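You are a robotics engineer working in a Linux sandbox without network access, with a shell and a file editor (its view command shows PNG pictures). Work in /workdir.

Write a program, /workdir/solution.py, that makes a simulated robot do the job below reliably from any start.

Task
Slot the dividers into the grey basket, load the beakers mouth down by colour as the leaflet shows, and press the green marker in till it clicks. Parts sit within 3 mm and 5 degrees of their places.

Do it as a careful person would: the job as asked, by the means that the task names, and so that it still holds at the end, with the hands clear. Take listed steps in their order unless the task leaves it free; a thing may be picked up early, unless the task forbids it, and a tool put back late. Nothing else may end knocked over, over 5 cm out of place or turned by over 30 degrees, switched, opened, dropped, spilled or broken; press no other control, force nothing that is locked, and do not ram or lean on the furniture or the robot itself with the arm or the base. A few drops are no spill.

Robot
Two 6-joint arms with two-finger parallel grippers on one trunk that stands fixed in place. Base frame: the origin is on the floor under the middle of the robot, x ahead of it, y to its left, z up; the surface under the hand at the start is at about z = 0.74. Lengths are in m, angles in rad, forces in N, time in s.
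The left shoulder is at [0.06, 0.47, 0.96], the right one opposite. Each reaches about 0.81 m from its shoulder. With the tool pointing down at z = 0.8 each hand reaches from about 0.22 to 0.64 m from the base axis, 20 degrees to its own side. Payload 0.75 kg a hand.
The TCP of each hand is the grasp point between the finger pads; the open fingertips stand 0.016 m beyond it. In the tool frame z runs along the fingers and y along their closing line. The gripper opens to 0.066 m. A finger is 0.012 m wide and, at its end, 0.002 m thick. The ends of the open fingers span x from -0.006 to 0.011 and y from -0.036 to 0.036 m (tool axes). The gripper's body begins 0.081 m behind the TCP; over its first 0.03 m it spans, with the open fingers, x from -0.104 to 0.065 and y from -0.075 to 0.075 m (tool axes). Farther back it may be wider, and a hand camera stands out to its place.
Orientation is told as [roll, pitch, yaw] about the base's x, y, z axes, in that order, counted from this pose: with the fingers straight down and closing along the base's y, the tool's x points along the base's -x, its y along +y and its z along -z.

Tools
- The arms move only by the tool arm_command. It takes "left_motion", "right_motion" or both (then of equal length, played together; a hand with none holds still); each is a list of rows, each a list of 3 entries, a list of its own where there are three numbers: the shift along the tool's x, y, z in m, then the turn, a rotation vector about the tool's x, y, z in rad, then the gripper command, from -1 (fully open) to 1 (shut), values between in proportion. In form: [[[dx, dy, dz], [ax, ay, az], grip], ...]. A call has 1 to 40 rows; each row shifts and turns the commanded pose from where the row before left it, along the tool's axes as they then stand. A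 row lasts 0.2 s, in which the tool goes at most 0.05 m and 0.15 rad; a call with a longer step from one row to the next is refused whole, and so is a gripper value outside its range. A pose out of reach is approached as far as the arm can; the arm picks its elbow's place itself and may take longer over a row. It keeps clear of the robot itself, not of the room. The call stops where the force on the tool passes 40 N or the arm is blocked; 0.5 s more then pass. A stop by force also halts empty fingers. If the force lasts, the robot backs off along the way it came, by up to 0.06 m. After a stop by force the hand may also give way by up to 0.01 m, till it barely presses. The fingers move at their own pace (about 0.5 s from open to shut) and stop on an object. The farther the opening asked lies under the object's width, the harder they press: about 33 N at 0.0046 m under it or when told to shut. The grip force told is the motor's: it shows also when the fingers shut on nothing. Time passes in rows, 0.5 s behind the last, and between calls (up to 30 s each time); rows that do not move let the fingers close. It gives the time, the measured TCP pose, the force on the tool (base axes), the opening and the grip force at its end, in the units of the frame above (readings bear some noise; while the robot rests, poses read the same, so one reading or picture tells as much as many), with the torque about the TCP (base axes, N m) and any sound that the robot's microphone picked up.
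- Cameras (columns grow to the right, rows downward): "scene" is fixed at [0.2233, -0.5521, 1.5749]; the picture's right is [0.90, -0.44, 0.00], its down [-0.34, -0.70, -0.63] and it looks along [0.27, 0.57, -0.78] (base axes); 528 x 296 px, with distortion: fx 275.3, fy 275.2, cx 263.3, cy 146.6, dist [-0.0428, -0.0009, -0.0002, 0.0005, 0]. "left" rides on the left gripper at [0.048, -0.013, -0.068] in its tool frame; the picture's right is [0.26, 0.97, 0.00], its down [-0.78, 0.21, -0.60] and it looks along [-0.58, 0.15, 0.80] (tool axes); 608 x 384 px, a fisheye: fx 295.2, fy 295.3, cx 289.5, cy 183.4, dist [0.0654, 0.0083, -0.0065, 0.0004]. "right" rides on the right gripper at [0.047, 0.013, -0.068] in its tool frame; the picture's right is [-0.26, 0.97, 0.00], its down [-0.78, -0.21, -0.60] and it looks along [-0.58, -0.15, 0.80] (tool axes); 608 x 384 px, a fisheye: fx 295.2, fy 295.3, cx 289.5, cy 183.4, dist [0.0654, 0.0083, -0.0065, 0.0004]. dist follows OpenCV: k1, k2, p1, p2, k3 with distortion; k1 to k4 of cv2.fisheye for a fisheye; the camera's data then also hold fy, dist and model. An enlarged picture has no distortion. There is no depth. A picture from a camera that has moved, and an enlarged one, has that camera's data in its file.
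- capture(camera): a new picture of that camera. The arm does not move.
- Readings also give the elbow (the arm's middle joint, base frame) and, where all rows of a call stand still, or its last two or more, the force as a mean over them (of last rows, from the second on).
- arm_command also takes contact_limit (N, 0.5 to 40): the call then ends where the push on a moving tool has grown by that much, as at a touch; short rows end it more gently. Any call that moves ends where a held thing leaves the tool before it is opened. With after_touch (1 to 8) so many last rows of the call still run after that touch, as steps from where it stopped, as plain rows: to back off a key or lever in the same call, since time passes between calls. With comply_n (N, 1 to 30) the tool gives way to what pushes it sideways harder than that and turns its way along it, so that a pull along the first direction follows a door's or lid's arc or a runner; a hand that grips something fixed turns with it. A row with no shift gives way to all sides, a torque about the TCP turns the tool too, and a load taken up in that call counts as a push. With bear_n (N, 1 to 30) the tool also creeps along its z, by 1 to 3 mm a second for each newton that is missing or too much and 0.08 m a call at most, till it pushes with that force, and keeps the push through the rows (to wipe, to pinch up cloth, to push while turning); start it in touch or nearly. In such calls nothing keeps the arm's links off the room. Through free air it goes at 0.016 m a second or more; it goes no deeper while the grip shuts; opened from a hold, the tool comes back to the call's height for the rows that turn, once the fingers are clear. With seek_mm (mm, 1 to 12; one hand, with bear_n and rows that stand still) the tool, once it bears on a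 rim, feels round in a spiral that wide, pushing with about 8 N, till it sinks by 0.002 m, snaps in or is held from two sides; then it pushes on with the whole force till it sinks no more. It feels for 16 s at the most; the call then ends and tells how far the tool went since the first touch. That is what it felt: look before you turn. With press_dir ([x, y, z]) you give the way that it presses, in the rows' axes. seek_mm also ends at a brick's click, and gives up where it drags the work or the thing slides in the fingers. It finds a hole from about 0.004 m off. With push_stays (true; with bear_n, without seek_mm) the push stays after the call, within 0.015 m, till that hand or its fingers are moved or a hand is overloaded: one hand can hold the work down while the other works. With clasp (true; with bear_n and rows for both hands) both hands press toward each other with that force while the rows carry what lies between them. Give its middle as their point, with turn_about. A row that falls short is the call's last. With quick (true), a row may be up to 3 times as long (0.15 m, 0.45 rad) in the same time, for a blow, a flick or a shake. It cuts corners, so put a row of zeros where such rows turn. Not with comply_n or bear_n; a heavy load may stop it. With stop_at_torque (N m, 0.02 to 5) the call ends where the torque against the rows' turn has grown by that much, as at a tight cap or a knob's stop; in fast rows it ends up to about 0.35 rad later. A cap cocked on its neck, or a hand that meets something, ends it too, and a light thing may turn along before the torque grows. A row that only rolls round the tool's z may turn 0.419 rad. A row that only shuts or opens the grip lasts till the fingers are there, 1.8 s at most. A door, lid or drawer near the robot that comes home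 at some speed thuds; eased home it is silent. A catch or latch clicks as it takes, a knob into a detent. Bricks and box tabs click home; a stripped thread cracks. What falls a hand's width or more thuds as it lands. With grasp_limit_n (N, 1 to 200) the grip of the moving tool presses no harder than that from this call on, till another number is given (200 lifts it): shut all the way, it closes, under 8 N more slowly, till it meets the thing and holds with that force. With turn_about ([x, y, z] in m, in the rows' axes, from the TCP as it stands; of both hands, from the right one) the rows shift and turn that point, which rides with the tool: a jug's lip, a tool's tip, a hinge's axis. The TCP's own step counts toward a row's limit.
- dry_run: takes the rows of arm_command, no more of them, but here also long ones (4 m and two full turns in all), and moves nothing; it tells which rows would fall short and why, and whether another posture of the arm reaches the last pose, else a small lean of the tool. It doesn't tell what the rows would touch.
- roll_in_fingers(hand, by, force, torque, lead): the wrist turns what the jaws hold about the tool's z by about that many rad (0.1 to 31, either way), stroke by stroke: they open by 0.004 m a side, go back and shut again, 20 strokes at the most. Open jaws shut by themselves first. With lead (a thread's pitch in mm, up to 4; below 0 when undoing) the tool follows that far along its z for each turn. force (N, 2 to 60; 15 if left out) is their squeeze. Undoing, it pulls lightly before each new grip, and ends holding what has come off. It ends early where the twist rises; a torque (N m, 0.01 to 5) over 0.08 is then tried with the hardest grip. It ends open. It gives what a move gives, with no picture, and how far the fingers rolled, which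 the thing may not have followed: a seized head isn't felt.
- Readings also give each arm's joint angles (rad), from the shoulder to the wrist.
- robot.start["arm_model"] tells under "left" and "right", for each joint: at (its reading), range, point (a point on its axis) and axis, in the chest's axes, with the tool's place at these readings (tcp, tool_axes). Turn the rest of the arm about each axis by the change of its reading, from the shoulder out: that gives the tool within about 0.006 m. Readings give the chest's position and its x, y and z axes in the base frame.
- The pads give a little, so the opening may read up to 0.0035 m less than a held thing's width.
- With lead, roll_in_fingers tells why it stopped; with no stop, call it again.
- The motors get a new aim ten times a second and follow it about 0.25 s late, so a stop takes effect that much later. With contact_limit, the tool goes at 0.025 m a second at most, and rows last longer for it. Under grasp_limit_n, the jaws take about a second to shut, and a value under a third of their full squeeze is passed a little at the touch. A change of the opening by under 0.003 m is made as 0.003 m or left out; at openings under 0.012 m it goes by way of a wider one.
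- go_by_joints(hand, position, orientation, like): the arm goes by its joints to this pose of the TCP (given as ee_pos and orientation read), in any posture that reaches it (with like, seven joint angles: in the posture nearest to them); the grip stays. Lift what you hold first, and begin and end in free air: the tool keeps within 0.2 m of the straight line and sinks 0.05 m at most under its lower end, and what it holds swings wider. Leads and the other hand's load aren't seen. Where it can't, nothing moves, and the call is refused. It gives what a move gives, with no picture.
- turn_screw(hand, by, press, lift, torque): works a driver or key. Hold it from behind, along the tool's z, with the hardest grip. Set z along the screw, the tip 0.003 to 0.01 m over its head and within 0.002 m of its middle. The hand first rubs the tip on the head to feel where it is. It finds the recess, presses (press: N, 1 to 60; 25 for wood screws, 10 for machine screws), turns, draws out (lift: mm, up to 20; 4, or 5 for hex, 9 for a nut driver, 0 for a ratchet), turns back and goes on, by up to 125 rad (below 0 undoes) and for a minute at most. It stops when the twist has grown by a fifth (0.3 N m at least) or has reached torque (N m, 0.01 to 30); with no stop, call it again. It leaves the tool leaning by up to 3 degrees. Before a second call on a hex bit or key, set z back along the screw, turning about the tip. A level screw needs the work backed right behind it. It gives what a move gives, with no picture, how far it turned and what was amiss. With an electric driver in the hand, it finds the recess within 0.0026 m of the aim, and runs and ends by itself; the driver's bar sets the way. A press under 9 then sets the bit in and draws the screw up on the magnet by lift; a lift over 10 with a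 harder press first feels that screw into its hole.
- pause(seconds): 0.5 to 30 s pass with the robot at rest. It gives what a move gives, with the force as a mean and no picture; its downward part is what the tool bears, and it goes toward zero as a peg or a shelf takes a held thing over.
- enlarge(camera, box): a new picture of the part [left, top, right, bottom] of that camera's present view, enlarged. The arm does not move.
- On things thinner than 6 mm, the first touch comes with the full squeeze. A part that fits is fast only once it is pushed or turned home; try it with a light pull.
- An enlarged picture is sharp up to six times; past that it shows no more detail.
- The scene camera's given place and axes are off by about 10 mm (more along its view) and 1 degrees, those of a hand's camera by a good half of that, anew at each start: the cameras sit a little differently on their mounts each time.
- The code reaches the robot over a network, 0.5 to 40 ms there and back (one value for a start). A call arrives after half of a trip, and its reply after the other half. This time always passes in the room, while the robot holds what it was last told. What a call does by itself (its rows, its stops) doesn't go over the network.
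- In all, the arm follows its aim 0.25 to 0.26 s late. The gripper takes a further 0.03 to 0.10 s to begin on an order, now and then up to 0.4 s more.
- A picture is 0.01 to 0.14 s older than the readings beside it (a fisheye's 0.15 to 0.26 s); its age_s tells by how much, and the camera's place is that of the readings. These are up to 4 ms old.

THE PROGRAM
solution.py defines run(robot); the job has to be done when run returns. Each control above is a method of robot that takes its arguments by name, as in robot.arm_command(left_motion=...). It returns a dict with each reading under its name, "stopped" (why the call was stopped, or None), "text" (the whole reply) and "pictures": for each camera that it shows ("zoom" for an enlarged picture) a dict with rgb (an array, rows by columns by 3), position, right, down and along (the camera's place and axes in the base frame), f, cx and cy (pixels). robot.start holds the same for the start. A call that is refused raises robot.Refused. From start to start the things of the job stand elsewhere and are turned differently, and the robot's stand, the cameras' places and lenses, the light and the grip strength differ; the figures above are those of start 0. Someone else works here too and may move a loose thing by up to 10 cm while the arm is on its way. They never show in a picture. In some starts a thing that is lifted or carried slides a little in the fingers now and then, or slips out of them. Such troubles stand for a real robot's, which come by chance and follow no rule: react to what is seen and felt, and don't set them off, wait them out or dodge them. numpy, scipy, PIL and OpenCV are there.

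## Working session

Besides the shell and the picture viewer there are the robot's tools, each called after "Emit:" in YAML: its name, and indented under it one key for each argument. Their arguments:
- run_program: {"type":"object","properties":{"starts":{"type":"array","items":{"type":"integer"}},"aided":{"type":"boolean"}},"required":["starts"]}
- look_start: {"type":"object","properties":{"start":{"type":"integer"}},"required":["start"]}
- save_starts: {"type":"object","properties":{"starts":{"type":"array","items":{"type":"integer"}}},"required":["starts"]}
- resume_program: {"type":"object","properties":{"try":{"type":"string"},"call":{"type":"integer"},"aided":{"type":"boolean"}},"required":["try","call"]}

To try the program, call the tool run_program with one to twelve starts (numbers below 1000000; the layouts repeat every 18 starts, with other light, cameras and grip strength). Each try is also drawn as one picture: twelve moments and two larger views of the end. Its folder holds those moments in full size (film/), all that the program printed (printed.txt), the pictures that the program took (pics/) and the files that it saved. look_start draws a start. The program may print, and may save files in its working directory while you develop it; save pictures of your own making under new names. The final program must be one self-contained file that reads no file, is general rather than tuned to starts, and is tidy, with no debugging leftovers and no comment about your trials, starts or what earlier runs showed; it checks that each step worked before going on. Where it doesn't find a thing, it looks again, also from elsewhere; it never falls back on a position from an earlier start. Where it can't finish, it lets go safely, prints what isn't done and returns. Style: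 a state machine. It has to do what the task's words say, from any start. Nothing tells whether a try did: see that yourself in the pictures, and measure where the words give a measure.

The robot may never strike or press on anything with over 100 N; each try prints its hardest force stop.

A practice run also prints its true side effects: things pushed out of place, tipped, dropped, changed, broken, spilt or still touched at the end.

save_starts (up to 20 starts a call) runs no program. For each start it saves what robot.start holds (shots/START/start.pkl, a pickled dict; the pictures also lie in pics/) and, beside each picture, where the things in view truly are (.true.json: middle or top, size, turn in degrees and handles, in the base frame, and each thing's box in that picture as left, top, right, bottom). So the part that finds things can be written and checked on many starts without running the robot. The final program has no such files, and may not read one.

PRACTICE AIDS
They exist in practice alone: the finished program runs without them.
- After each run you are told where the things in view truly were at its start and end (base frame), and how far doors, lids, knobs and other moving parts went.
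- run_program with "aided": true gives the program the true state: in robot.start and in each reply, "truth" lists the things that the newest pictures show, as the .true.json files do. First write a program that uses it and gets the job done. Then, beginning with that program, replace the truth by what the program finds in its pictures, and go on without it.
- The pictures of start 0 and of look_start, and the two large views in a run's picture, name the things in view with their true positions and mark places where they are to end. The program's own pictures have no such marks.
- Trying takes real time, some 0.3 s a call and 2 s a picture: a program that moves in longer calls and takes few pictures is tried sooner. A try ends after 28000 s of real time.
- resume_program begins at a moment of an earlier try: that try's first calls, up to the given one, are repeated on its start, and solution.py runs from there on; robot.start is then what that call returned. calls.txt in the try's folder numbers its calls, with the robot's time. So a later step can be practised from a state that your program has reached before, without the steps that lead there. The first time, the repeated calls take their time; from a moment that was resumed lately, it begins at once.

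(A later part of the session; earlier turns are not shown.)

```bash
cd /workdir; cat src/p6*.py
```

```text
# ----------------------------------------------------------------------------------------------
# Looking at the table
# ----------------------------------------------------------------------------------------------

SAFE_HEIGHT = 0.96
BEAKER_COLOURS = ('blue', 'yellow', 'red')

# Ways to look at a point: the camera's distance, the hand's yaw against the point's bearing, and its tilt.
VANTAGES = np.array(list(itertools.product(np.arange(0.16, 0.5, 0.02), np.arange(-12, 13) * 0.15, np.arange(-3, 11) * 0.1)))
CALIBRATION_VANTAGES = ((0.36, 0, 0), (0.30, 0.7, 0.2), (0.27, 1.5, 0), (0.32, 0, 0.45), (0.28, -1.4, 0.1), (0.26, -0.7, 0),
                        (0.32, 0.3, 0.2), (0.32, -1.0, 0.3), (0.34, 1.1, 0.3))
SCAN_SPOTS = np.array([(x, y, TABLE + 0.04) for y in (-0.29, -0.08, 0.14, 0.34, 0.54) for x in (0.37, 0.57)])


class Scene:
    """The two arms, and what their cameras have found on the table."""

    def __init__(self, robot):
        self.arms = self.left, self.right = Arm(robot, 'left'), Arm(robot, 'right')
        self.basket, self.basket_home, self.stand, self.things = Basket(np.eye(4)), None, None, []
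        self.front, self.trodden = None, []

    @property
    def parts(self):
        return [self.basket] + self.things + [self.stand] * (self.stand is not None)

    def named(self, name):
        return [part for part in self.things if part.name == name]

    def other(self, arm):
        return self.right if arm is self.left else self.left

    def nearer_arm(self, point):
        return self.left if point[1] > 0 else self.right

    def is_held(self, part):
        return any(arm.load is part for arm in self.arms)

    def over_basket(self, point):
        x, y, _ = apply(inverse(self.basket.T), point)
        return abs(x) < BASKET_HALF[0] and BOSS[0, 1] * (abs(x) < BOSS[1, 0]) - BASKET_HALF[1] * (abs(x) >= BOSS[1, 0]) < y < BASKET_HALF[1]

    def in_basket(self, part):
        return part in self.things and not self.is_held(part) and self.over_basket(part.place)

    def on_stand(self, part):
        return (self.stand is not None and isinstance(part, Divider) and not self.is_held(part)
                and self.stand.clearance(part.place) < 0.005)

    def occupant(self, T, other_than=None):
        """The beaker or marker that leaves no room for a beaker at the pose T, if there is one."""
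        return next((part for part in self.things if isinstance(part, Round) and part is not other_than
                     and np.linalg.norm((part.place - T[:3, 3])[:2]) < 0.03 + part.radius(0)), None)

    def inset(self, points):
        """How far points lie behind the table's front edge."""
        return apply(inverse(self.front), points)[..., 0]

    def shift_base(self, base, T):
        """Gives the basket or the stand a new pose; what it bears goes along."""
        for part in list(filter(self.in_basket if base is self.basket else self.on_stand, self.things)):
            part.T = T @ inverse(base.T) @ part.T
        base.T = T

    # -- Moving about ---------------------------------------------------------------------------

    def rise(self, arm):
        if arm.tool[2, 3] < SAFE_HEIGHT - 0.012:
            arm.hoist(arm.tool, SAFE_HEIGHT - arm.tool[2, 3], 0.016)

    def travel(self, arm, T, height=0.0):
        """Goes to some height above the pose T, by way of the safe height unless it is nearly there."""
        goal = arm.above(T, height)
        miss = arm.miss(goal)
        if np.hypot(*miss[:2]) < 0.025 and np.linalg.norm(miss[3:]) < 0.3:
            return arm.line(goal)
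        self.rise(arm)
        arm.swing(arm.above(T, max(height, SAFE_HEIGHT - T[2, 3])))
        if goal[2, 3] < SAFE_HEIGHT - 0.003:
            arm.hoist(T, height, 0.016)

    def park(self, arm):
        goal = tool_pose(arm.chain.shoulder + [0.3, 0, 0.04], 0, 0)
        if np.linalg.norm(arm.miss(goal)[:3]) > 0.04:
            self.travel(arm, goal)

    def vantages(self, arm, target):
        """The tool's poses for all ways to look at a point, and which of them are in reach and clear of everything."""
        distance, yaw, tilt = VANTAGES.T
        x, y, _ = target - arm.chain.shoulder
        R = rot(np.outer(yaw + np.arctan2(y, x), UP)) @ rot(np.outer(tilt, [0, -1, 0])) @ TOOL_DOWN
        sight = unit(arm.mount[:3, 2] - 0.3 * arm.mount[:3, 1])
        poses = np.tile(np.eye(4), (len(R), 1, 1))
        poses[:, :3, :3], poses[:, :3, 3] = R, target - distance[:, None] * (R @ sight) - R @ arm.mount[:3, 3]
        hand = poses[:, None, :3, 3] - np.array([0, 0.1, 0.2])[:, None] * R[:, None, :, 2]
        apart = np.linalg.norm(hand[:, :, None] - self.other(arm).spine(), axis=-1).min((1, 2))
        return poses, (arm.chain.slack(poses) > 0.008) & (poses[:, 2, 3] > 0.90) & (poses[:, 0, 3] < 0.6) & (apart > 0.2)

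    def take_vantage(self, arm, poses, costs):
        if not np.isfinite(costs.min()):
            raise Trouble(f'the {arm.side} arm has no place to look from')
        self.travel(arm, poses[costs.argmin()])

    def aim(self, arm, target, distance, yaw=0.0, tilt=0.0):
        """Points the camera at a target, as nearly in the given way as can be."""
        poses, possible = self.vantages(arm, target)
        costs = (((VANTAGES - [distance, yaw, tilt]) / [0.05, 0.4, 0.2]) ** 2).sum(1)
        self.take_vantage(arm, poses, np.where(possible, costs, np.inf))

    def aim_across(self, arm, plate, slant):
        """Points the camera at the face of an upright plate, from some angle above the level."""
        poses, possible = self.vantages(arm, plate[:3, 3])
        eyes = unit(apply(inverse(plate), (poses @ arm.mount)[:, :3, 3]))
        distance, yaw, _ = VANTAGES.T
        costs = ((eyes[:, 0] / 0.3) ** 2 + ((np.arcsin(eyes[:, 2]) - slant) / 0.15) ** 2 + ((distance - 0.28) / 0.1) ** 2
                 + 0.3 * yaw ** 2)
        self.take_vantage(arm, poses, np.where(possible, costs, np.inf))

    def look(self, arm, points=None):
        """A picture from a hand's camera with both hands masked."""
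        view, other = arm.look(points), self.other(arm)
        into = inverse(view.pose) @ other.tool
        block_fingers(view, inverse(into), other.gap)
        view.block(view.outline(apply(into, np.vstack([HAND_BODY, HAND_BODY[::3] - 0.12 * UP]))))
        return view

    # -- Calibration ----------------------------------------------------------------------------

    def find_mount(self, arm):
        """Fits the camera's mount to the open fingers, against several backgrounds if need be."""
        fits = []
        arm.set_gap(OPEN_GAP)
        for yaw, height in ((0, 0.07), (0.9, 0.03), (-0.9, 0.03), (1.8, 0.09), (-1.8, 0.09)):
            self.travel(arm, tool_pose(arm.chain.shoulder + [0.34, 0, height], yaw, 0.2))
            view = arm.look()
            view.blocked[:] = 0
            fits.append(fit_mount(view, arm.told_mount, arm.gap))
            if sum(fit.match > 0.88 for fit in fits) >= 2:
                break
        best, second = sorted(fits, key=lambda fit: -fit.match)[:2]
        say('mount', arm.side, np.array([f.match for f in fits]))
        if best.match < 0.6:
            raise Trouble(f'the {arm.side} camera does not show its fingers')
        arm.mount = arm.finger_mount = inverse(between(best.T, second.T, 0.5 * (second.match > 0.8)))

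    def search_basket(self, arm, near):
        """Looks for the basket round a point; gives the view that shows it and the fit."""
        for x, y, yaw in ((0, 0, 0), (0, 0.1, 0.5), (0, -0.1, -0.5), (0.08, 0, -0.9), (-0.1, 0, 0.9)):
            self.aim(arm, near + [x, y, 0], 0.38, yaw)
            view = self.look(arm)
            fits = [self.fit_basket_at(view, flat_pose(*spot[:2], spot[2] + quarter))
                    for spot in Basket.candidates(view) for quarter in (0, np.pi / 2)]
            say('search basket', ['%.2f %d' % (fit.match, fit.count) for fit in fits])
            fits = [fit for fit in fits if Basket.good(fit)]
            if fits:
                return view, max(fits, key=lambda fit: fit.match)
        raise Trouble('the basket is not to be seen')

    def fit_basket_at(self, view, T):
        """Fits the basket, with what it holds, near a rough pose or that pose turned round."""
        before = self.basket.T
        self.shift_base(self.basket, T if (inverse(before) @ T)[0, 0] > 0 else T @ HALF_TURN)
        fit = self.basket.fit(view, inverse(view.pose) @ self.basket.T, list(filter(self.in_basket, self.things)), 0.024, 0.05)
        self.shift_base(self.basket, before)
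        return fit

    def calibrate_arm(self, arm, calibration, count):
        """Views the basket from several postures; gives the evidence that its boss is where it is thought to be."""
        evidence, missed = [], 0
        for vantage in CALIBRATION_VANTAGES:
            self.aim(arm, calibration.basket[:3, 3], *vantage)
            view = self.look(arm)
            fit = self.basket.fit(view, inverse(view.pose) @ calibration.basket, [], *calibration.doubt(view))
            say('calibrate', arm.side, '%.2f %d surprise %.1f' % (fit.match, fit.count, calibration.surprise(view, fit)))
            if Basket.good(fit) and calibration.surprise(view, fit) < 8:
                calibration.add(view, fit)
                evidence.append(self.basket.boss_evidence(view, fit.T, []))
            else:
                missed += 1
            if len(evidence) == count:
                self.park(arm)
                return sum(evidence)
            if missed == 3:
                break
        raise Trouble(f'the {arm.side} arm could not be calibrated on the basket')

    def calibrate(self):
        """Calibrates both arms on the basket, which must stay where it is meanwhile."""
        self.basket = Basket(np.eye(4))
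        for arm in self.arms:
            self.park(arm)
        for arm in self.arms:
            if arm.finger_mount is arm.told_mount:
                self.find_mount(arm)
        view, fit = self.search_basket(self.left, np.array([0.46, 0.08, TABLE]))
        calibration = Calibration(self.arms, view.pose @ fit.T)
        calibration.add(view, fit)
        evidence = sum(self.calibrate_arm(arm, calibration, count) for arm, count in ((self.left, 6), (self.right, 6), (self.left, 1)))
        if abs(evidence) < 1:
            raise Trouble('the basket\'s boss is not to be seen')
        self.basket_home = calibration.basket if evidence > 0 else calibration.basket @ HALF_TURN
        self.basket = Basket(self.basket_home)
        self.basket.body += self.basket.boss

    def find_front(self):
        """Finds the table's front edge; failing that, the table is trusted no nearer than the basket stands."""
        lines = np.array([flat_pose(x, 0, yaw) for x in np.arange(0.1, 0.4, 0.004) for yaw in np.arange(-20, 21) * 0.01])
        lengths = np.zeros(len(lines))
        for looks, (yaw, arm) in enumerate(itertools.product((0.6, 0.0, -0.6), self.arms), 1):
            side = np.sign(arm.chain.shoulder[1])
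            self.park(self.other(arm))
            self.aim(arm, np.array([0.29, 0.06 + 0.14 * side, TABLE]), 0.36, side * yaw)
            lengths += brink_lengths(self.look(arm), lines)
            say('front', lines[lengths.argmax(), 0, 3], yaw_of(lines[lengths.argmax()]), lengths.max())
            if looks > 1 and lengths.max() > 0.4:
                self.front = lines[lengths.argmax()]
                return
        self.front = flat_pose(self.basket.corners()[:, 0].min(), 0, 0)

    # -- Keeping track --------------------------------------------------------------------------

    def sight_basket(self, view, trust=1.0):
        """Fits the basket near its pose, and then takes the basket's word for the view's pose.

        The basket's pose takes up the share trust of a small difference; a large one needs a full view.
        """
        for doubt in (0.003, 0.02):
            fit = self.basket.fit(view, inverse(view.pose) @ self.basket.T, self.parts, doubt, 0.004)
            say('  basket', view.arm.side, '%.2f %d' % (fit.match, fit.count), pose_vector(inverse(self.basket.T) @ view.pose @ fit.T) * 1e3)
            if Basket.good(fit):
                T = levelled(view.pose @ fit.T)
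                moved = np.linalg.norm(apply(T, self.basket.rim) - apply(self.basket.T, self.basket.rim), axis=1).max() > 0.005
                if moved and fit.count < 1.5 * Basket.least_count:
                    break
                self.shift_base(self.basket, T if moved else between(self.basket.T, T, trust))
                view.pose = self.basket.T @ inverse(fit.T)
                return True
        return False

    def find_basket(self, arm):
        """Finds the basket again with a free hand, wherever it has got to."""
        self.park(self.other(arm))
        self.aim(arm, self.basket.place, 0.32)
        view = self.look(arm)
        if not self.sight_basket(view):
            view, fit = self.search_basket(arm, self.basket.place)
            T = levelled(view.pose @ fit.T)
            self.basket_home = T @ inverse(self.basket.T) @ self.basket_home
            self.shift_base(self.basket, T)
            self.sight_basket(view)
        return view

    def stand_has_moved(self, view):
        """Whether a view misses the stand's outline where it should show enough of it."""
        fit = self.stand.locate(view, self.parts, 0.004)[1]
        say('  stand %.2f %d' % (fit.match, fit.count), pose_vector(inverse(self.stand.T) @ view.pose @ fit.T) * 1e3)
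        return fit.match < 0.45 and len(self.stand.visible(view, fit.T, self.parts)) >= 12

    def sight(self, view, part, reach=0.006):
        """Fits a part that stands near its pose, and tells whether it is there."""
        before = part.T
        T, fit = part.locate(view, self.parts, reach, *part.play)
        part.T = flat_pose(*apply(T, part.pinch)[:2], yaw_of(T), before[2, 3])
        there = part.good(fit) and part.coloured(view, self.parts)[1] > 0.6
        say('  sight', part.name, '%.2f %d' % (fit.match, fit.count), np.array(part.coloured(view, self.parts)), pose_vector(inverse(before) @ part.T) * 1e3, there)
        note('part', part.name, before, part.T, view.pose)
        if not there:
            part.T = before
        return there

    def sight_load(self, view, arm, free):
        """Fits the part in a hand, and corrects the hold by those of its shifts and turns that the view is trusted with."""
        part = arm.load
        T, fit = part.locate_held(view, self.parts, 0.0006)
        seen = arm.camera @ fit.T if view.arm is arm else T
        change = pose_vector(about(-part.pinch, inverse(part.T) @ seen))
        say('  held', view.arm.side, '%.2f %d' % (fit.match, fit.count), change * 1e3)
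        note('part', part.name, part.T, T, view.pose)
        if part.good(fit):
            arm.bear(part, part.T @ about(part.pinch, small_pose(change * free)))
        return part.good(fit)

    def review(self, view):
        """Forgets the beakers and the marker where a view shows that they are gone, and takes in those that are new."""
        for part in list(self.things):
            if isinstance(part, Round) and not self.is_held(part) and view.overlooks(part.place):
                seen, share = part.coloured(view, self.parts)
                if seen > 0.6 and share < 0.6 and not self.sight(view, part, 0.012):
                    say('gone', part.name, part.place * 1e3)
                    self.things.remove(part)
        kinds = [(functools.partial(Beaker, colour), TABLE, 3) for colour in BEAKER_COLOURS] + [(Marker, TABLE + BLOCK_HEIGHT, 1)]
        found = [make(T) for make, floor, count in kinds for T in make(np.eye(4)).candidates(view, floor, count + 1)]
        for part in sorted(found, key=lambda part: np.linalg.norm(part.place - view.pose[:3, 3])):
            known = self.named(part.name)
            if not view.overlooks(part.place) or any(other.clearance(part.place + part.middle) < 0.01 for other in known):
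                continue
            if self.over_basket(part.place):
                part.T = shift(FLOOR * UP) @ part.T
            if self.sight(view, part, 0.012):
                say('found', part.name, part.place * 1e3)
                self.trodden.append(part.place)
                self.things = [other for other in self.things if self.is_held(other) or self.in_basket(other)
                               or other.clearance(part.place + part.middle) > 0.008] + [part]

    def forget_stand(self):
        self.things, self.stand = [part for part in self.things if not self.on_stand(part)], None

    def read_stand(self, arm, near):
        """Looks at the stand from above, and at which divider is in which of its clips."""
        self.park(self.other(arm))
        for yaw in (0, 0.8, -0.8):
            self.aim(arm, near, 0.36, yaw, -0.2)
            view = self.look(arm)
            stand, match = Stand.find(view)
            say('read stand %.2f' % match, stand and [part.colour for part in stand.stock(view)])
            if match > 0.84:
                self.forget_stand()
                self.stand, stock = stand, stand.stock(view)
                self.things += [part for part in stock if part.colour == 'black'
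                                or part.good(part.locate(view, stock, 0.002, *part.play)[1])]
            if not stand or not self.lacks_dividers():
                return
            near = stand.place

    def lacks_dividers(self):
        return any('divider' in name for name in self.lacking())

    def lacking(self):
        """The names of the parts of which too few are known."""
        names = [seat.name for seat in SEATS]
        return [name for name in dict.fromkeys(names) if len(self.named(name)) < names.count(name)]

    def scan(self, near, yaw):
        """Looks over the table, beginning near a point, until all parts are found."""
        spots, stand_read = list(SCAN_SPOTS), False
        while spots and self.lacking():
            near = spots.pop(np.argmin([np.linalg.norm(spot - near) for spot in spots]))
            arm = self.nearer_arm(near)
            self.park(self.other(arm))
            self.aim(arm, near, 0.36, yaw)
            view = self.look(arm)
            self.review(view)
            if self.lacks_dividers() and not stand_read:
                stand, match = Stand.find(view)
                say('stand %.2f' % match)
                if match > 0.6:
                    self.read_stand(self.left, stand.place)
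                    stand_read = self.stand is not None
```

```bash
cd /workdir; cat src/p3*.py
```

```text
# ----------------------------------------------------------------------------------------------
# The parts
# ----------------------------------------------------------------------------------------------

def boxes_hide(boxes, points, eye):
    """Which points have one of the boxes between them and the eye."""
    hidden = np.zeros(len(points), bool)
    way = eye - points + 1e-12
    for low, high in boxes:
        a, b = (low + 3e-4 - points) / way, (high - 3e-4 - points) / way
        near, far = np.minimum(a, b).max(1), np.maximum(a, b).min(1)
        hidden |= (near < far) & (far > 0) & (near < 1)
    return hidden


def box_distance(box, points):
    return np.max(np.maximum(box[0] - points, points - box[1]), -1)


class Part:
    """A thing on the table: its pose T in the base frame, its looks and the room that it takes."""

    faint, enough, spacing, colour = 0.025, 0.2, 0, None
    handled = unfinished = False
    least_match, least_count, overreach = 0.6, 60, 0.0

    def __init__(self, name, T):
        self.name, self.T = name, T

    place = property(lambda self: self.T[:3, 3])

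    @classmethod
    def good(cls, fit):
        return fit.match > cls.least_match and fit.count >= cls.least_count

    def corners(self, margin=0.0):
        """Corners of a box round the part, in the base frame."""
        boxes = np.array(self.boxes)
        return apply(self.T, box_corners([boxes[:, 0].min(0) - margin, boxes[:, 1].max(0) + margin]))

    def image(self, view):
        return view.grey

    def hides(self, points, eye):
        return boxes_hide(self.boxes, points, eye)

    def clearance(self, points):
        """How far points of the base frame stay from the part."""
        local = apply(inverse(self.T), points)
        return np.min([box_distance(box, local) for box in self.boxes], 0)

    def visible(self, view, T, others, edges=None):
        """The edges that a view shows if the part's pose in the camera's frame is T."""
        eye = inverse(T)[:3, 3]
        edges = self.edges(eye) if edges is None else edges
        edges = edges[((unit(eye - edges.point) * edges.face).sum(1) > 0.08) | ~edges.face.any(1)]
        edges = edges[view.usable(view.project(apply(T, edges.point)))]
        if self.spacing:
            placed = edges.moved(T)
            length = np.linalg.norm(view.project(placed.point + self.spacing * placed.along) - view.project(placed.point), axis=1)
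            edges = edges[(edges.point @ [711.3, 1013.7, 1309.1]) % 1 < length / 2.5]
        for other in others:
            if other is not self:
                into = inverse(other.T) @ view.pose
                edges = edges[~self.lost_to(other, edges.moved(into @ T), into[:3, 3])]
        return edges

    def lost_to(self, other, edges, eye):
        """Which edges, given in another part's frame, that part hides, or lies behind in the same colour."""
        lost = other.hides(edges.point, eye)
        if self.colour and other.colour == self.colour:
            lost |= other.hides(edges.point, edges.point + 3 * (edges.point - eye))
        return lost

    def probe(self, view, others, points):
        """The pixels of those of some points on the part that a view shows."""
        points = apply(self.T, points)
        for other in others:
            if other is not self:
                points = points[~other.hides(apply(inverse(other.T), points), (inverse(other.T) @ view.pose)[:3, 3])]
        uv = view.pixels_of(points)
        return uv[view.usable(uv)]

    def scale(self, view, T):
        """Pixels a metre at the part."""
        return view.focal[0] / np.linalg.norm(apply(T, self.middle))

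    def refine(self, view, T, others, sigma, doubt=0.002):
        """Fits the part near the pose T in the camera's frame."""
        least = max(1.2, view.focal[0] / 500)
        spans = np.geomspace(np.clip(doubt * self.scale(view, T), 2 * least, 25), least, 5)
        return fit_edges(view, lambda T: self.visible(view, T, others), T, sigma, spans, self.image(view),
                         self.faint, self.enough)

    def search(self, view, T, others, moves, step, count=1):
        """The best of the poses T @ move, which lie about a step apart."""
        edges = self.visible(view, T, others)
        if len(edges) < 8:
            return [T]
        blur = np.clip(0.6 * step * self.scale(view, T), 1, 8)
        scores = search_edges(view, edges[::1 + len(edges) // 400], T, moves, blur, self.image(view), self.enough)
        return [T @ move for move in best_apart(moves, scores, count, 4 * step)]

    def locate(self, view, others, reach, swing=0.0, lean=0.004):
        """Fits the part as it stands, within some reach and turn of its pose. Gives its pose and the fit."""
        T, step = inverse(view.pose) @ self.T, max(0.0012, reach / 10)
        moves = level_moves(reach, step, swing, step / 0.1)
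        fits = [self.refine(view, start, others, [0.003, 0.003, 0.0007, lean, 0.004, 0.02], 1.5 * step)
                for start in [T] + self.search(view, T, others, moves, step, 2)]
        fit = max(fits, key=lambda fit: fit.match + 0.02 * (fit is fits[0]))
        return view.pose @ fit.T, fit

    def locate_held(self, view, others, across):
        """Fits the part as it may have slid and turned between the pads; across is the doubt along their closing line."""
        T, ticks, to_pinch = inverse(view.pose) @ self.T, np.arange(-7, 8), np.eye(6)
        to_pinch[:3, 3:] = np.cross(np.eye(3), self.pinch).T
        prior = to_pinch.T @ sureness(0.005, across, 0.005, 0.008, 0.08, 0.003) @ to_pinch
        fits = [self.refine(view, T, others, prior, 0.0025)]
        for step, tip_step in ((0.0018, self.tip_step), (0.003, 2.5 * self.tip_step)):
            moves = np.array([shift(step * x, 0, step * z) @ about(self.pinch, pose(rot([0, tip_step * tip, 0])))
                              for x, z, tip in itertools.product(ticks, ticks, ticks)])
            fits += [self.refine(view, start, others, prior, 1.4 * step) for start in self.search(view, T, others, moves, step, 2)]
            fit = max(fits, key=lambda fit: fit.match + 0.03 * (fit is fits[0]))
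            if fit.match > self.least_match + 0.1:
                break
        return view.pose @ fit.T, fit

    def share(self, view, T, others, edges=None):
        """How many edges a view could show of the part at the pose T, and the share that it does show."""
        edges = self.visible(view, T, others, edges)
        if not len(edges):
            return 0, 0.0
        uv, normal, signed = edge_frames(view, edges, T)
        near = max(1, view.focal[0] / 400)
        offset, strength = find_steps(self.image(view), uv, normal, signed, 2 * near, self.enough)
        return len(edges), np.mean((np.abs(offset) < near) & (strength > 1.5 * self.faint))


class Basket(Part):
    """The body's edges leave out the boss, so that they fit from both ends."""

    middle, width, opening, squeeze = RIM / 2 * UP, WALL, 0.024, 200
    least_match, least_count = 0.66, 100
    rim = box_corners([[*-BASKET_HALF, RIM], [*BASKET_HALF, RIM]])[::2]

    def __init__(self, T):
        super().__init__('basket', T)
        self.body, self.boss, self.boxes = Edges(), Edges(), [BOSS]
        for i, j in itertools.product(range(-6, 7), repeat=2):
            self.body.rectangle([*(GRID_PITCH * [i, j]), FLOOR], [GRID_HOLE[0] / 2, 0, 0], [0, GRID_HOLE[1] / 2, 0],
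                                1, UP, 1, 0.2)
        for axis, sign in itertools.product((0, 1), (-1, 1)):
            self._add_wall(axis, sign * np.eye(3)[axis], np.eye(3)[1 - axis])
        self.boss.arc(SOCKET_RADIUS, 0, np.arange(16) * np.pi / 8, 1)
        self.boss = self.boss.moved(shift(SOCKET))
        (x, y0, _), (_, y1, _) = BOSS
        for a, b in (((x, y0 + 0.003), (x, y1 - 0.003)), ((-x, y0 + 0.003), (-x, y1 - 0.003)),
                     ((x + 0.003, y0), (-x - 0.003, y0))):
            self.boss.line([*a, RIM], [*b, RIM], 0.003)

    def _add_wall(self, axis, out, along):
        outer, half, pitch = BASKET_HALF[axis], BASKET_HALF[1 - axis], CELL_PITCH[1 - axis]
        inner, top = outer - WALL, RIM * UP
        for a, b in ((-half, -0.016), (0.016, half)) if axis else ((-half, half),):
            self.body.line(out * outer + along * a + top, out * outer + along * b + top, 0.005)
        self.body.line(out * inner - along * (half - WALL) + top, out * inner + along * (half - WALL) + top, 0.005)
        for cell, k in itertools.product((-1, 1) if axis else (-1, 0, 1), (-1, 0, 1)):
            for depth, face in ((inner, -out), (outer, out)):
                self.body.rectangle(out * depth + along * (cell * pitch + k * 0.014) + 0.0273 * UP,
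                                    along * 0.004, 0.0133 * UP, 0.009, face, weight=0.6)
        for groove, k in itertools.product((-0.5, 0.5), (-0.0077, -0.0027, 0.0027, 0.0077)):
            foot = out * (inner - 0.005) + along * (groove * pitch + k)
            self.body.line(foot + 0.01 * UP, foot + 0.045 * UP, 0.009, -out, weight=0.6)
        corners = np.array([out * inner - along * half, out * outer + along * half + top])
        self.boxes.append(np.array([corners.min(0), corners.max(0)]))

    def edges(self, eye):
        return self.body[~self.hides(self.body.point, eye)]

    def fit(self, view, T, others, doubt=0.003, tilt=0.01):
        """Fits the basket near the pose T in the camera's frame, which may be off by doubt and tilt."""
        def shape(T):
            edges = self.visible(view, T, others)
            return edges[view.colours.vivid[tuple(np.int32(view.project(apply(T, edges.point)) + 0.5).T[::-1])] < 0.5]

        def outline(T):
            edges = shape(T)
            return edges[edges.weight >= 1]

        edges = outline(T) if doubt > 0.012 else shape(T)
        if len(edges) < 30:
            return Fit(T, np.zeros((6, 6)), 0.0, 0)
        scale, step = self.scale(view, T), max(0.0015, doubt / 8)
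        moves = level_moves(doubt, step, min(4 * doubt, 0.1), step / 0.11)
        scores = search_edges(view, edges[::1 + len(edges) // 400], T, moves, max(1.0, 0.6 * step * scale))
        sigma = [doubt + 0.002] * 3 + [tilt, tilt, tilt + 2 * doubt]
        fits = []
        for move in best_apart(moves, scores, 1 if doubt < 0.005 else 3, 0.006):
            start = T @ move
            if tilt > 0.02:
                start = fit_edges(view, outline, start, sigma, np.array([7, 5, 3, 2]) * 0.001 * scale, enough=0.4).T
            fits.append(fit_edges(view, shape, start, sigma, (max(2.5, 0.0025 * scale), 2.5, 1.5, 1.2)))
        best = max(fits, key=lambda fit: fit.match)
        if doubt > 0.007 and best.match > 0.4:
            for step in ((1, 0), (-1, 0), (0, 1), (0, -1)):
                fits.append(fit_edges(view, shape, best.T @ shift(*(GRID_PITCH * step), 0), sigma, (2.5, 1.5, 1.2)))
        return max(fits, key=lambda fit: fit.match)

    def boss_evidence(self, view, T, others):
        """Above zero if the boss is at the end where the pose T has it, below zero if at the other."""
        seen = [self.share(view, T @ way, others, self.boss) for way in (np.eye(4), HALF_TURN)]
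        here, there = ((share - 0.45) * count / len(self.boss) for count, share in seen)
        return here - there

    @staticmethod
    def candidates(view):
        """Rough (x, y, yaw) of patches that have the basket's size and colour."""
        colours = view.colours
        like = np.clip(np.minimum((-colours.level - 0.12) / 0.15, colours.cold / 0.06), 0, 1)
        like = np.where(colours.vivid > 0.5, 0.5, like * (colours.level > -1.5))
        plan = Plan(view, TABLE + RIM / 2, (0.15, -0.40), (0.85, 0.55))

        def square(x, y):
            size = np.maximum(np.abs(x), np.abs(y))
            return (size < 0.115) - 1.5 * ((size > 0.125) & (size < 0.15))

        return plan.match(plan.of(np.float32(like - 0.4)), square, 0.21, np.arange(18) * np.pi / 36, 2, 0.06, 0.1)


class Stand(Part):
    """The wooden board whose clips hold the dividers along its x."""

    middle, faint, enough = np.zeros(3), 0.012, 0.05

    def __init__(self, T):
        super().__init__('stand', T)
        self.boxes = [np.array([[*-STAND_HALF, 0], [*STAND_HALF, STAND_FLOOR]])]

    def image(self, view):
        return np.maximum(view.colours.excess['yellow'], 0)

    def edges(self, eye):
        edges = Edges()
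        edges.rectangle([0, 0, 0], [STAND_HALF[0], 0, 0], [0, STAND_HALF[1], 0], 0.004, (0, 0, 0), -1)
        edges.rows[:, 2] = STAND_FLOOR * (((eye - edges.point) * edges.bright).sum(1) > 0)
        return edges

    def lost_to(self, other, edges, eye):
        """The outline is also lost where the board shows as a mere sliver."""
        return other.hides(edges.point, eye) | other.hides(edges.point + 0.006 * edges.bright, eye)

    def stock(self, view):
        """The dividers that the clips seem to hold, going by their colour."""
        slots, found = [self.T @ shift(0, k * STAND_PITCH, STAND_FLOOR) for k in (-1.5, -0.5, 0.5, 1.5)], []
        for T in sorted(slots, key=lambda T: np.linalg.norm(T[:3, 3] - view.pose[:3, 3])):
            for divider in (Divider(colour, T) for colour in DIVIDER_LENGTH):
                seen, share = divider.coloured(view, found)
                if seen > 0.3 and share > 0.75:
                    found.append(divider)
        return found

    @classmethod
    def find(cls, view):
        """The stand that fits a view best together with its dividers, and the share of its edges that match."""
        best, highest = (None, 0.0), 12
        for rough, quarter in itertools.product(cls.candidates(view), (0, np.pi / 2)):
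            stand = cls(rough @ turn(quarter))
            for start in stand.search(view, inverse(view.pose) @ stand.T, [], level_moves(0.03, 0.003, 0.09, 0.03), 0.003, 3):
                stand = cls(levelled(view.pose @ start))
                stand.T = levelled(stand.locate(view, [], 0.002)[0])
                stand.T = levelled(stand.locate(view, stand.stock(view), 0.008, 0.02)[0])
                stock = stand.stock(view)
                T, fit = stand.locate(view, stock, 0.002)
                merit = fit.match * np.sqrt(fit.count) * (2 + sum(divider.colour == 'black' for divider in stock))
                if merit > highest:
                    best, highest = (cls(levelled(T)), fit.match), merit
        return best

    @staticmethod
    def candidates(view):
        """Rough poses of patches that have the board's size and colour."""
        yellow = view.colours.strength['yellow']
        plan = Plan(view, TABLE + STAND_FLOOR, (0.15, -0.10), (0.95, 0.85))

        def board(x, y):
            beyond = np.maximum(np.abs(x) - STAND_HALF[0], np.abs(y) - STAND_HALF[1])
            return (beyond < 0) - 2.0 * ((beyond > 0.003) & (beyond < 0.025))

        wood = plan.of(np.float32((yellow > 0.2) & (yellow < 0.7))) + 0.2 * ~plan.seen
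        return [flat_pose(*found) for found in plan.match(wood, board, 0.17, np.arange(45) * np.pi / 45, 2, 0.05, 0.15)]


class Divider(Part):
    """A plate with nine windows and two slots, which open upwards in a black one and downwards in a white one."""

    middle, spacing, tolerance = DIVIDER_HEIGHT / 2 * UP, 0.0015, (0.0022, 0.035)
    pinch, width, opening, squeeze, tip_step = 0.035 * UP, DIVIDER_THICKNESS, 0.026, 200, 0.02
    turns, tilts = np.array([0, np.pi]), np.arange(-8, 15) * 0.05
    least_match, play = 0.42, (0.012, 0.04)

    def __init__(self, colour, T):
        super().__init__(colour + ' divider', T)
        self.colour, self.half = colour, DIVIDER_LENGTH[colour] / 2
        pitch, height, thick = DIVIDER_PITCH[colour], DIVIDER_HEIGHT, DIVIDER_THICKNESS / 2
        self.boxes = [np.array([[-self.half, -thick, 0], [self.half, thick, height]])]
        self.feet = np.array([[-self.half, 0, 0], [self.half, 0, 0]])
        self.windows = np.array([cell * pitch + k * 0.016 for cell in (-1, 0, 1) for k in (-1, 0, 1)])
        self.sides = Edges()
        for x in self.windows:
            self.sides.rectangle([x, 0, 0.022], [0.0045, 0, 0], 0.01 * UP, self.spacing, (0, 0, 0), -1, 0.6)
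        slotted, plain, out = (height, 0, UP) if colour == 'black' else (0, height, -UP)
        self.sides.line([0.003 - self.half, 0, plain], [self.half - 0.003, 0, plain], self.spacing, bright=-out)
        self.sides.line([0.006 - pitch / 2, 0, slotted], [pitch / 2 - 0.006, 0, slotted], self.spacing, bright=out)
        for sign in (-1, 1):
            way = np.array([sign, 0, 0])
            self.sides.line(way * (pitch / 2 + 0.006) + slotted * UP, way * (self.half - 0.003) + slotted * UP, self.spacing,
                            bright=out)
            self.sides.line(way * self.half + 0.003 * UP, way * self.half + (height - 0.003) * UP, self.spacing, bright=way)
            for wall in (-1, 1):
                foot = way * (pitch / 2 + wall * 0.0027) + slotted * UP
                self.sides.line(foot - 0.006 * out, foot - 0.021 * out, self.spacing, bright=-wall * way, weight=0.6)

    def image(self, view):
        return view.grey if self.colour == 'black' else np.ascontiguousarray(view.log_rgb[..., 2])

    def coloured(self, view, others):
        """How much of the plate's upper band a view could show, and the share of that which has its colour."""
        band = np.linspace([0.004 - self.half, 0, 0.040], [self.half - 0.004, 0, 0.040], 100)
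        uv = self.probe(view, others, band)
        level, yellow = lookup(view.colours.level, uv), lookup(view.colours.strength['yellow'], uv)
        right = level < -0.75 if self.colour == 'black' else (level > -0.6) & (yellow < 0.22)
        return len(uv) / len(band), right.mean() if len(uv) else 0.0

    def edges(self, eye):
        """Outlines, which lie on the far face where a rim looks at the eye, and the creases before those."""
        sides = self.sides
        near = np.array([0, np.sign(eye[1]) * DIVIDER_THICKNESS / 2, 0])
        sight = eye - sides.point
        facing = (sight * sides.bright).sum(1)
        depth = DIVIDER_THICKNESS * np.abs(sight) / (abs(eye[1]) + 1e-6)
        outer = (np.abs(sides.point[:, 0]) > self.half - 1e-4) | (np.abs(sides.point[:, 2] - 0.022) > 0.0219)
        through = outer | ((depth[:, 0] < 0.0045) & (depth[:, 2] < 0.008))
        wide = np.abs(facing) / np.linalg.norm(sight, axis=1) ** 2 > 2
        outline, crease = Edges(), Edges()
        outline.add(sides.point + np.where(facing > 0, -1, 1)[:, None] * near, sides.along,
                    sides.bright * (through & (self.colour == 'black'))[:, None], sides.weight)
        crease.add(sides.point + near, sides.along, weight=sides.weight / 2)
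        return outline[through | (facing <= 0)] + crease[(facing > 0) & wide]


class Round(Part):
    """A solid of revolution, told from its background by its colour.

    Of its profile, pairs of radius and height, every second piece is a plain cone.
    """

    faint, enough, tip_step, tolerance = 0.013, 0.1, 0.04, (0.0021, 0.06)
    turns, tilts = np.arange(32) * np.pi / 16, np.arange(19) * 0.05
    least_match, least_count, play = 0.65, 30, (0.0, 0.004)

    def __init__(self, name, colour, T, profile):
        super().__init__(name, T)
        self.colour, self.profile = colour, np.array(profile)
        self.height = self.profile[-1, 1]
        self.middle = self.height / 2 * UP
        self.boxes = [np.array([[-1, -1, 0], [1, 1, 0]]) * self.radius(0) + np.outer([0, self.height], UP)]
        self.width = 2 * self.radius(self.pinch[2])

    def radius(self, z):
        return np.interp(z, self.profile[:, 1], self.profile[:, 0])

    def image(self, view):
        return np.maximum(view.colours.excess[self.colour], -0.02)

    def edges(self, eye):
        """The outline: where a piece of the surface that faces the eye meets one that does not."""
        bearing, spread = np.arctan2(eye[1], eye[0]), np.hypot(eye[0], eye[1]) + 1e-9
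        corners = np.vstack([[0, 0], self.profile, [0, self.height]])
        normals = unit(np.diff(corners, axis=0))[:, ::-1] * [1, -1]
        bias = (normals * ([0, eye[2]] - corners[:-1])).sum(1)
        angles = (np.arange(96) + 0.5) * np.pi / 48
        facing = np.outer(normals[:, 0] * spread, np.cos(angles)) + bias[:, None] > 0
        edges = Edges()
        for k, (radius, z) in enumerate(self.profile):
            edges.arc(radius, z, bearing + angles[facing[k] != facing[k + 1]], -1)
        for k in range(1, len(self.profile), 2):
            cosine = -bias[k] / (normals[k, 0] * spread)
            for out in heading(bearing + np.arccos(cosine) * np.array([1, -1])) if abs(cosine) < 1 else ():
                edges.line(*(radius * out + z * UP for radius, z in corners[k:k + 2]), corners[1, 0] / 12, bright=-out)
        return edges

    def coloured(self, view, others):
        """How much of the part's top a view could show, and the share of that which has its colour."""
        ring = self.radius(self.height) * heading(np.arange(12) * np.pi / 6)
        top = np.vstack([0.3 * ring, 0.7 * ring]) + self.height * UP
        uv = self.probe(view, others, top)
        return len(uv) / len(top), lookup(np.float32(view.colours.mask(self.colour)), uv).mean() if len(uv) else 0.0

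    def hides(self, points, eye):
        way = eye - points
        nearest = -(points[:, :2] * way[:, :2]).sum(1) / ((way[:, :2] ** 2).sum(1) + 1e-12)
        ends = (np.array([[0], [self.height]]) - points[:, 2]) / (way[:, 2] + 1e-12)
        first, last = np.maximum(ends.min(0), 0), np.minimum(ends.max(0), 1)
        closest = points + way * np.clip(nearest, first, last)[:, None]
        return (first < last) & (np.hypot(*closest.T[:2]) < self.radius(closest[:, 2]) + 0.002)

    def clearance(self, points):
        x, y, z = np.moveaxis(apply(inverse(self.T), points), -1, 0)
        return np.maximum(np.hypot(x, y) - self.radius(z), np.maximum(z - self.height, -z))

    def candidates(self, view, floor, count):
        """Rough poses at which the part could stand on a floor, going by colour alone."""
        own = np.float32(view.colours.mask(self.colour))
        covered = np.maximum(own, 0.8 * np.float32(view.colours.vivid > 0.6))
        score = 1.0
        for z, image in ((self.height, own), (self.height / 2, covered), (0, covered)):
            plan = Plan(view, floor + z, step=self.radius(self.height) / 7)
            size = 2 * round(0.9 * self.radius(z) / plan.step) + 1
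            disc = np.float32(cv2.getStructuringElement(cv2.MORPH_ELLIPSE, (size, size)))
            unseen = np.float32(~plan.seen) * (0.5 if z == self.height else 0.7)
            score = score * cv2.filter2D(plan.of(image) + unseen, -1, disc / disc.sum())
        score *= cv2.blur(plan.of(own), (4 * size,) * 2) < 0.55 * cv2.blur(np.float32(plan.seen), (4 * size,) * 2)
        return [flat_pose(x, y, 0, floor) for x, y in plan.peaks(score, count, 1.2 * self.radius(self.height), 0.45)]


class Beaker(Round):
    pinch, opening, squeeze, feet = 0.072 * UP, 0.062, 20, np.zeros((1, 3))
    overreach = 0.012

    def __init__(self, colour, T):
        super().__init__(colour + ' beaker', colour, T, BEAKER_PROFILE)


class Marker(Round):
    pinch, opening, squeeze, tilts = 0.0105 * UP, 0.028, 200, np.arange(-13, 16) * 0.05
    feet, unfinished = np.array([-PIN_LENGTH * UP]), True

    def __init__(self, T):
        super().__init__('green marker', 'green', T, CAP_PROFILE)
```

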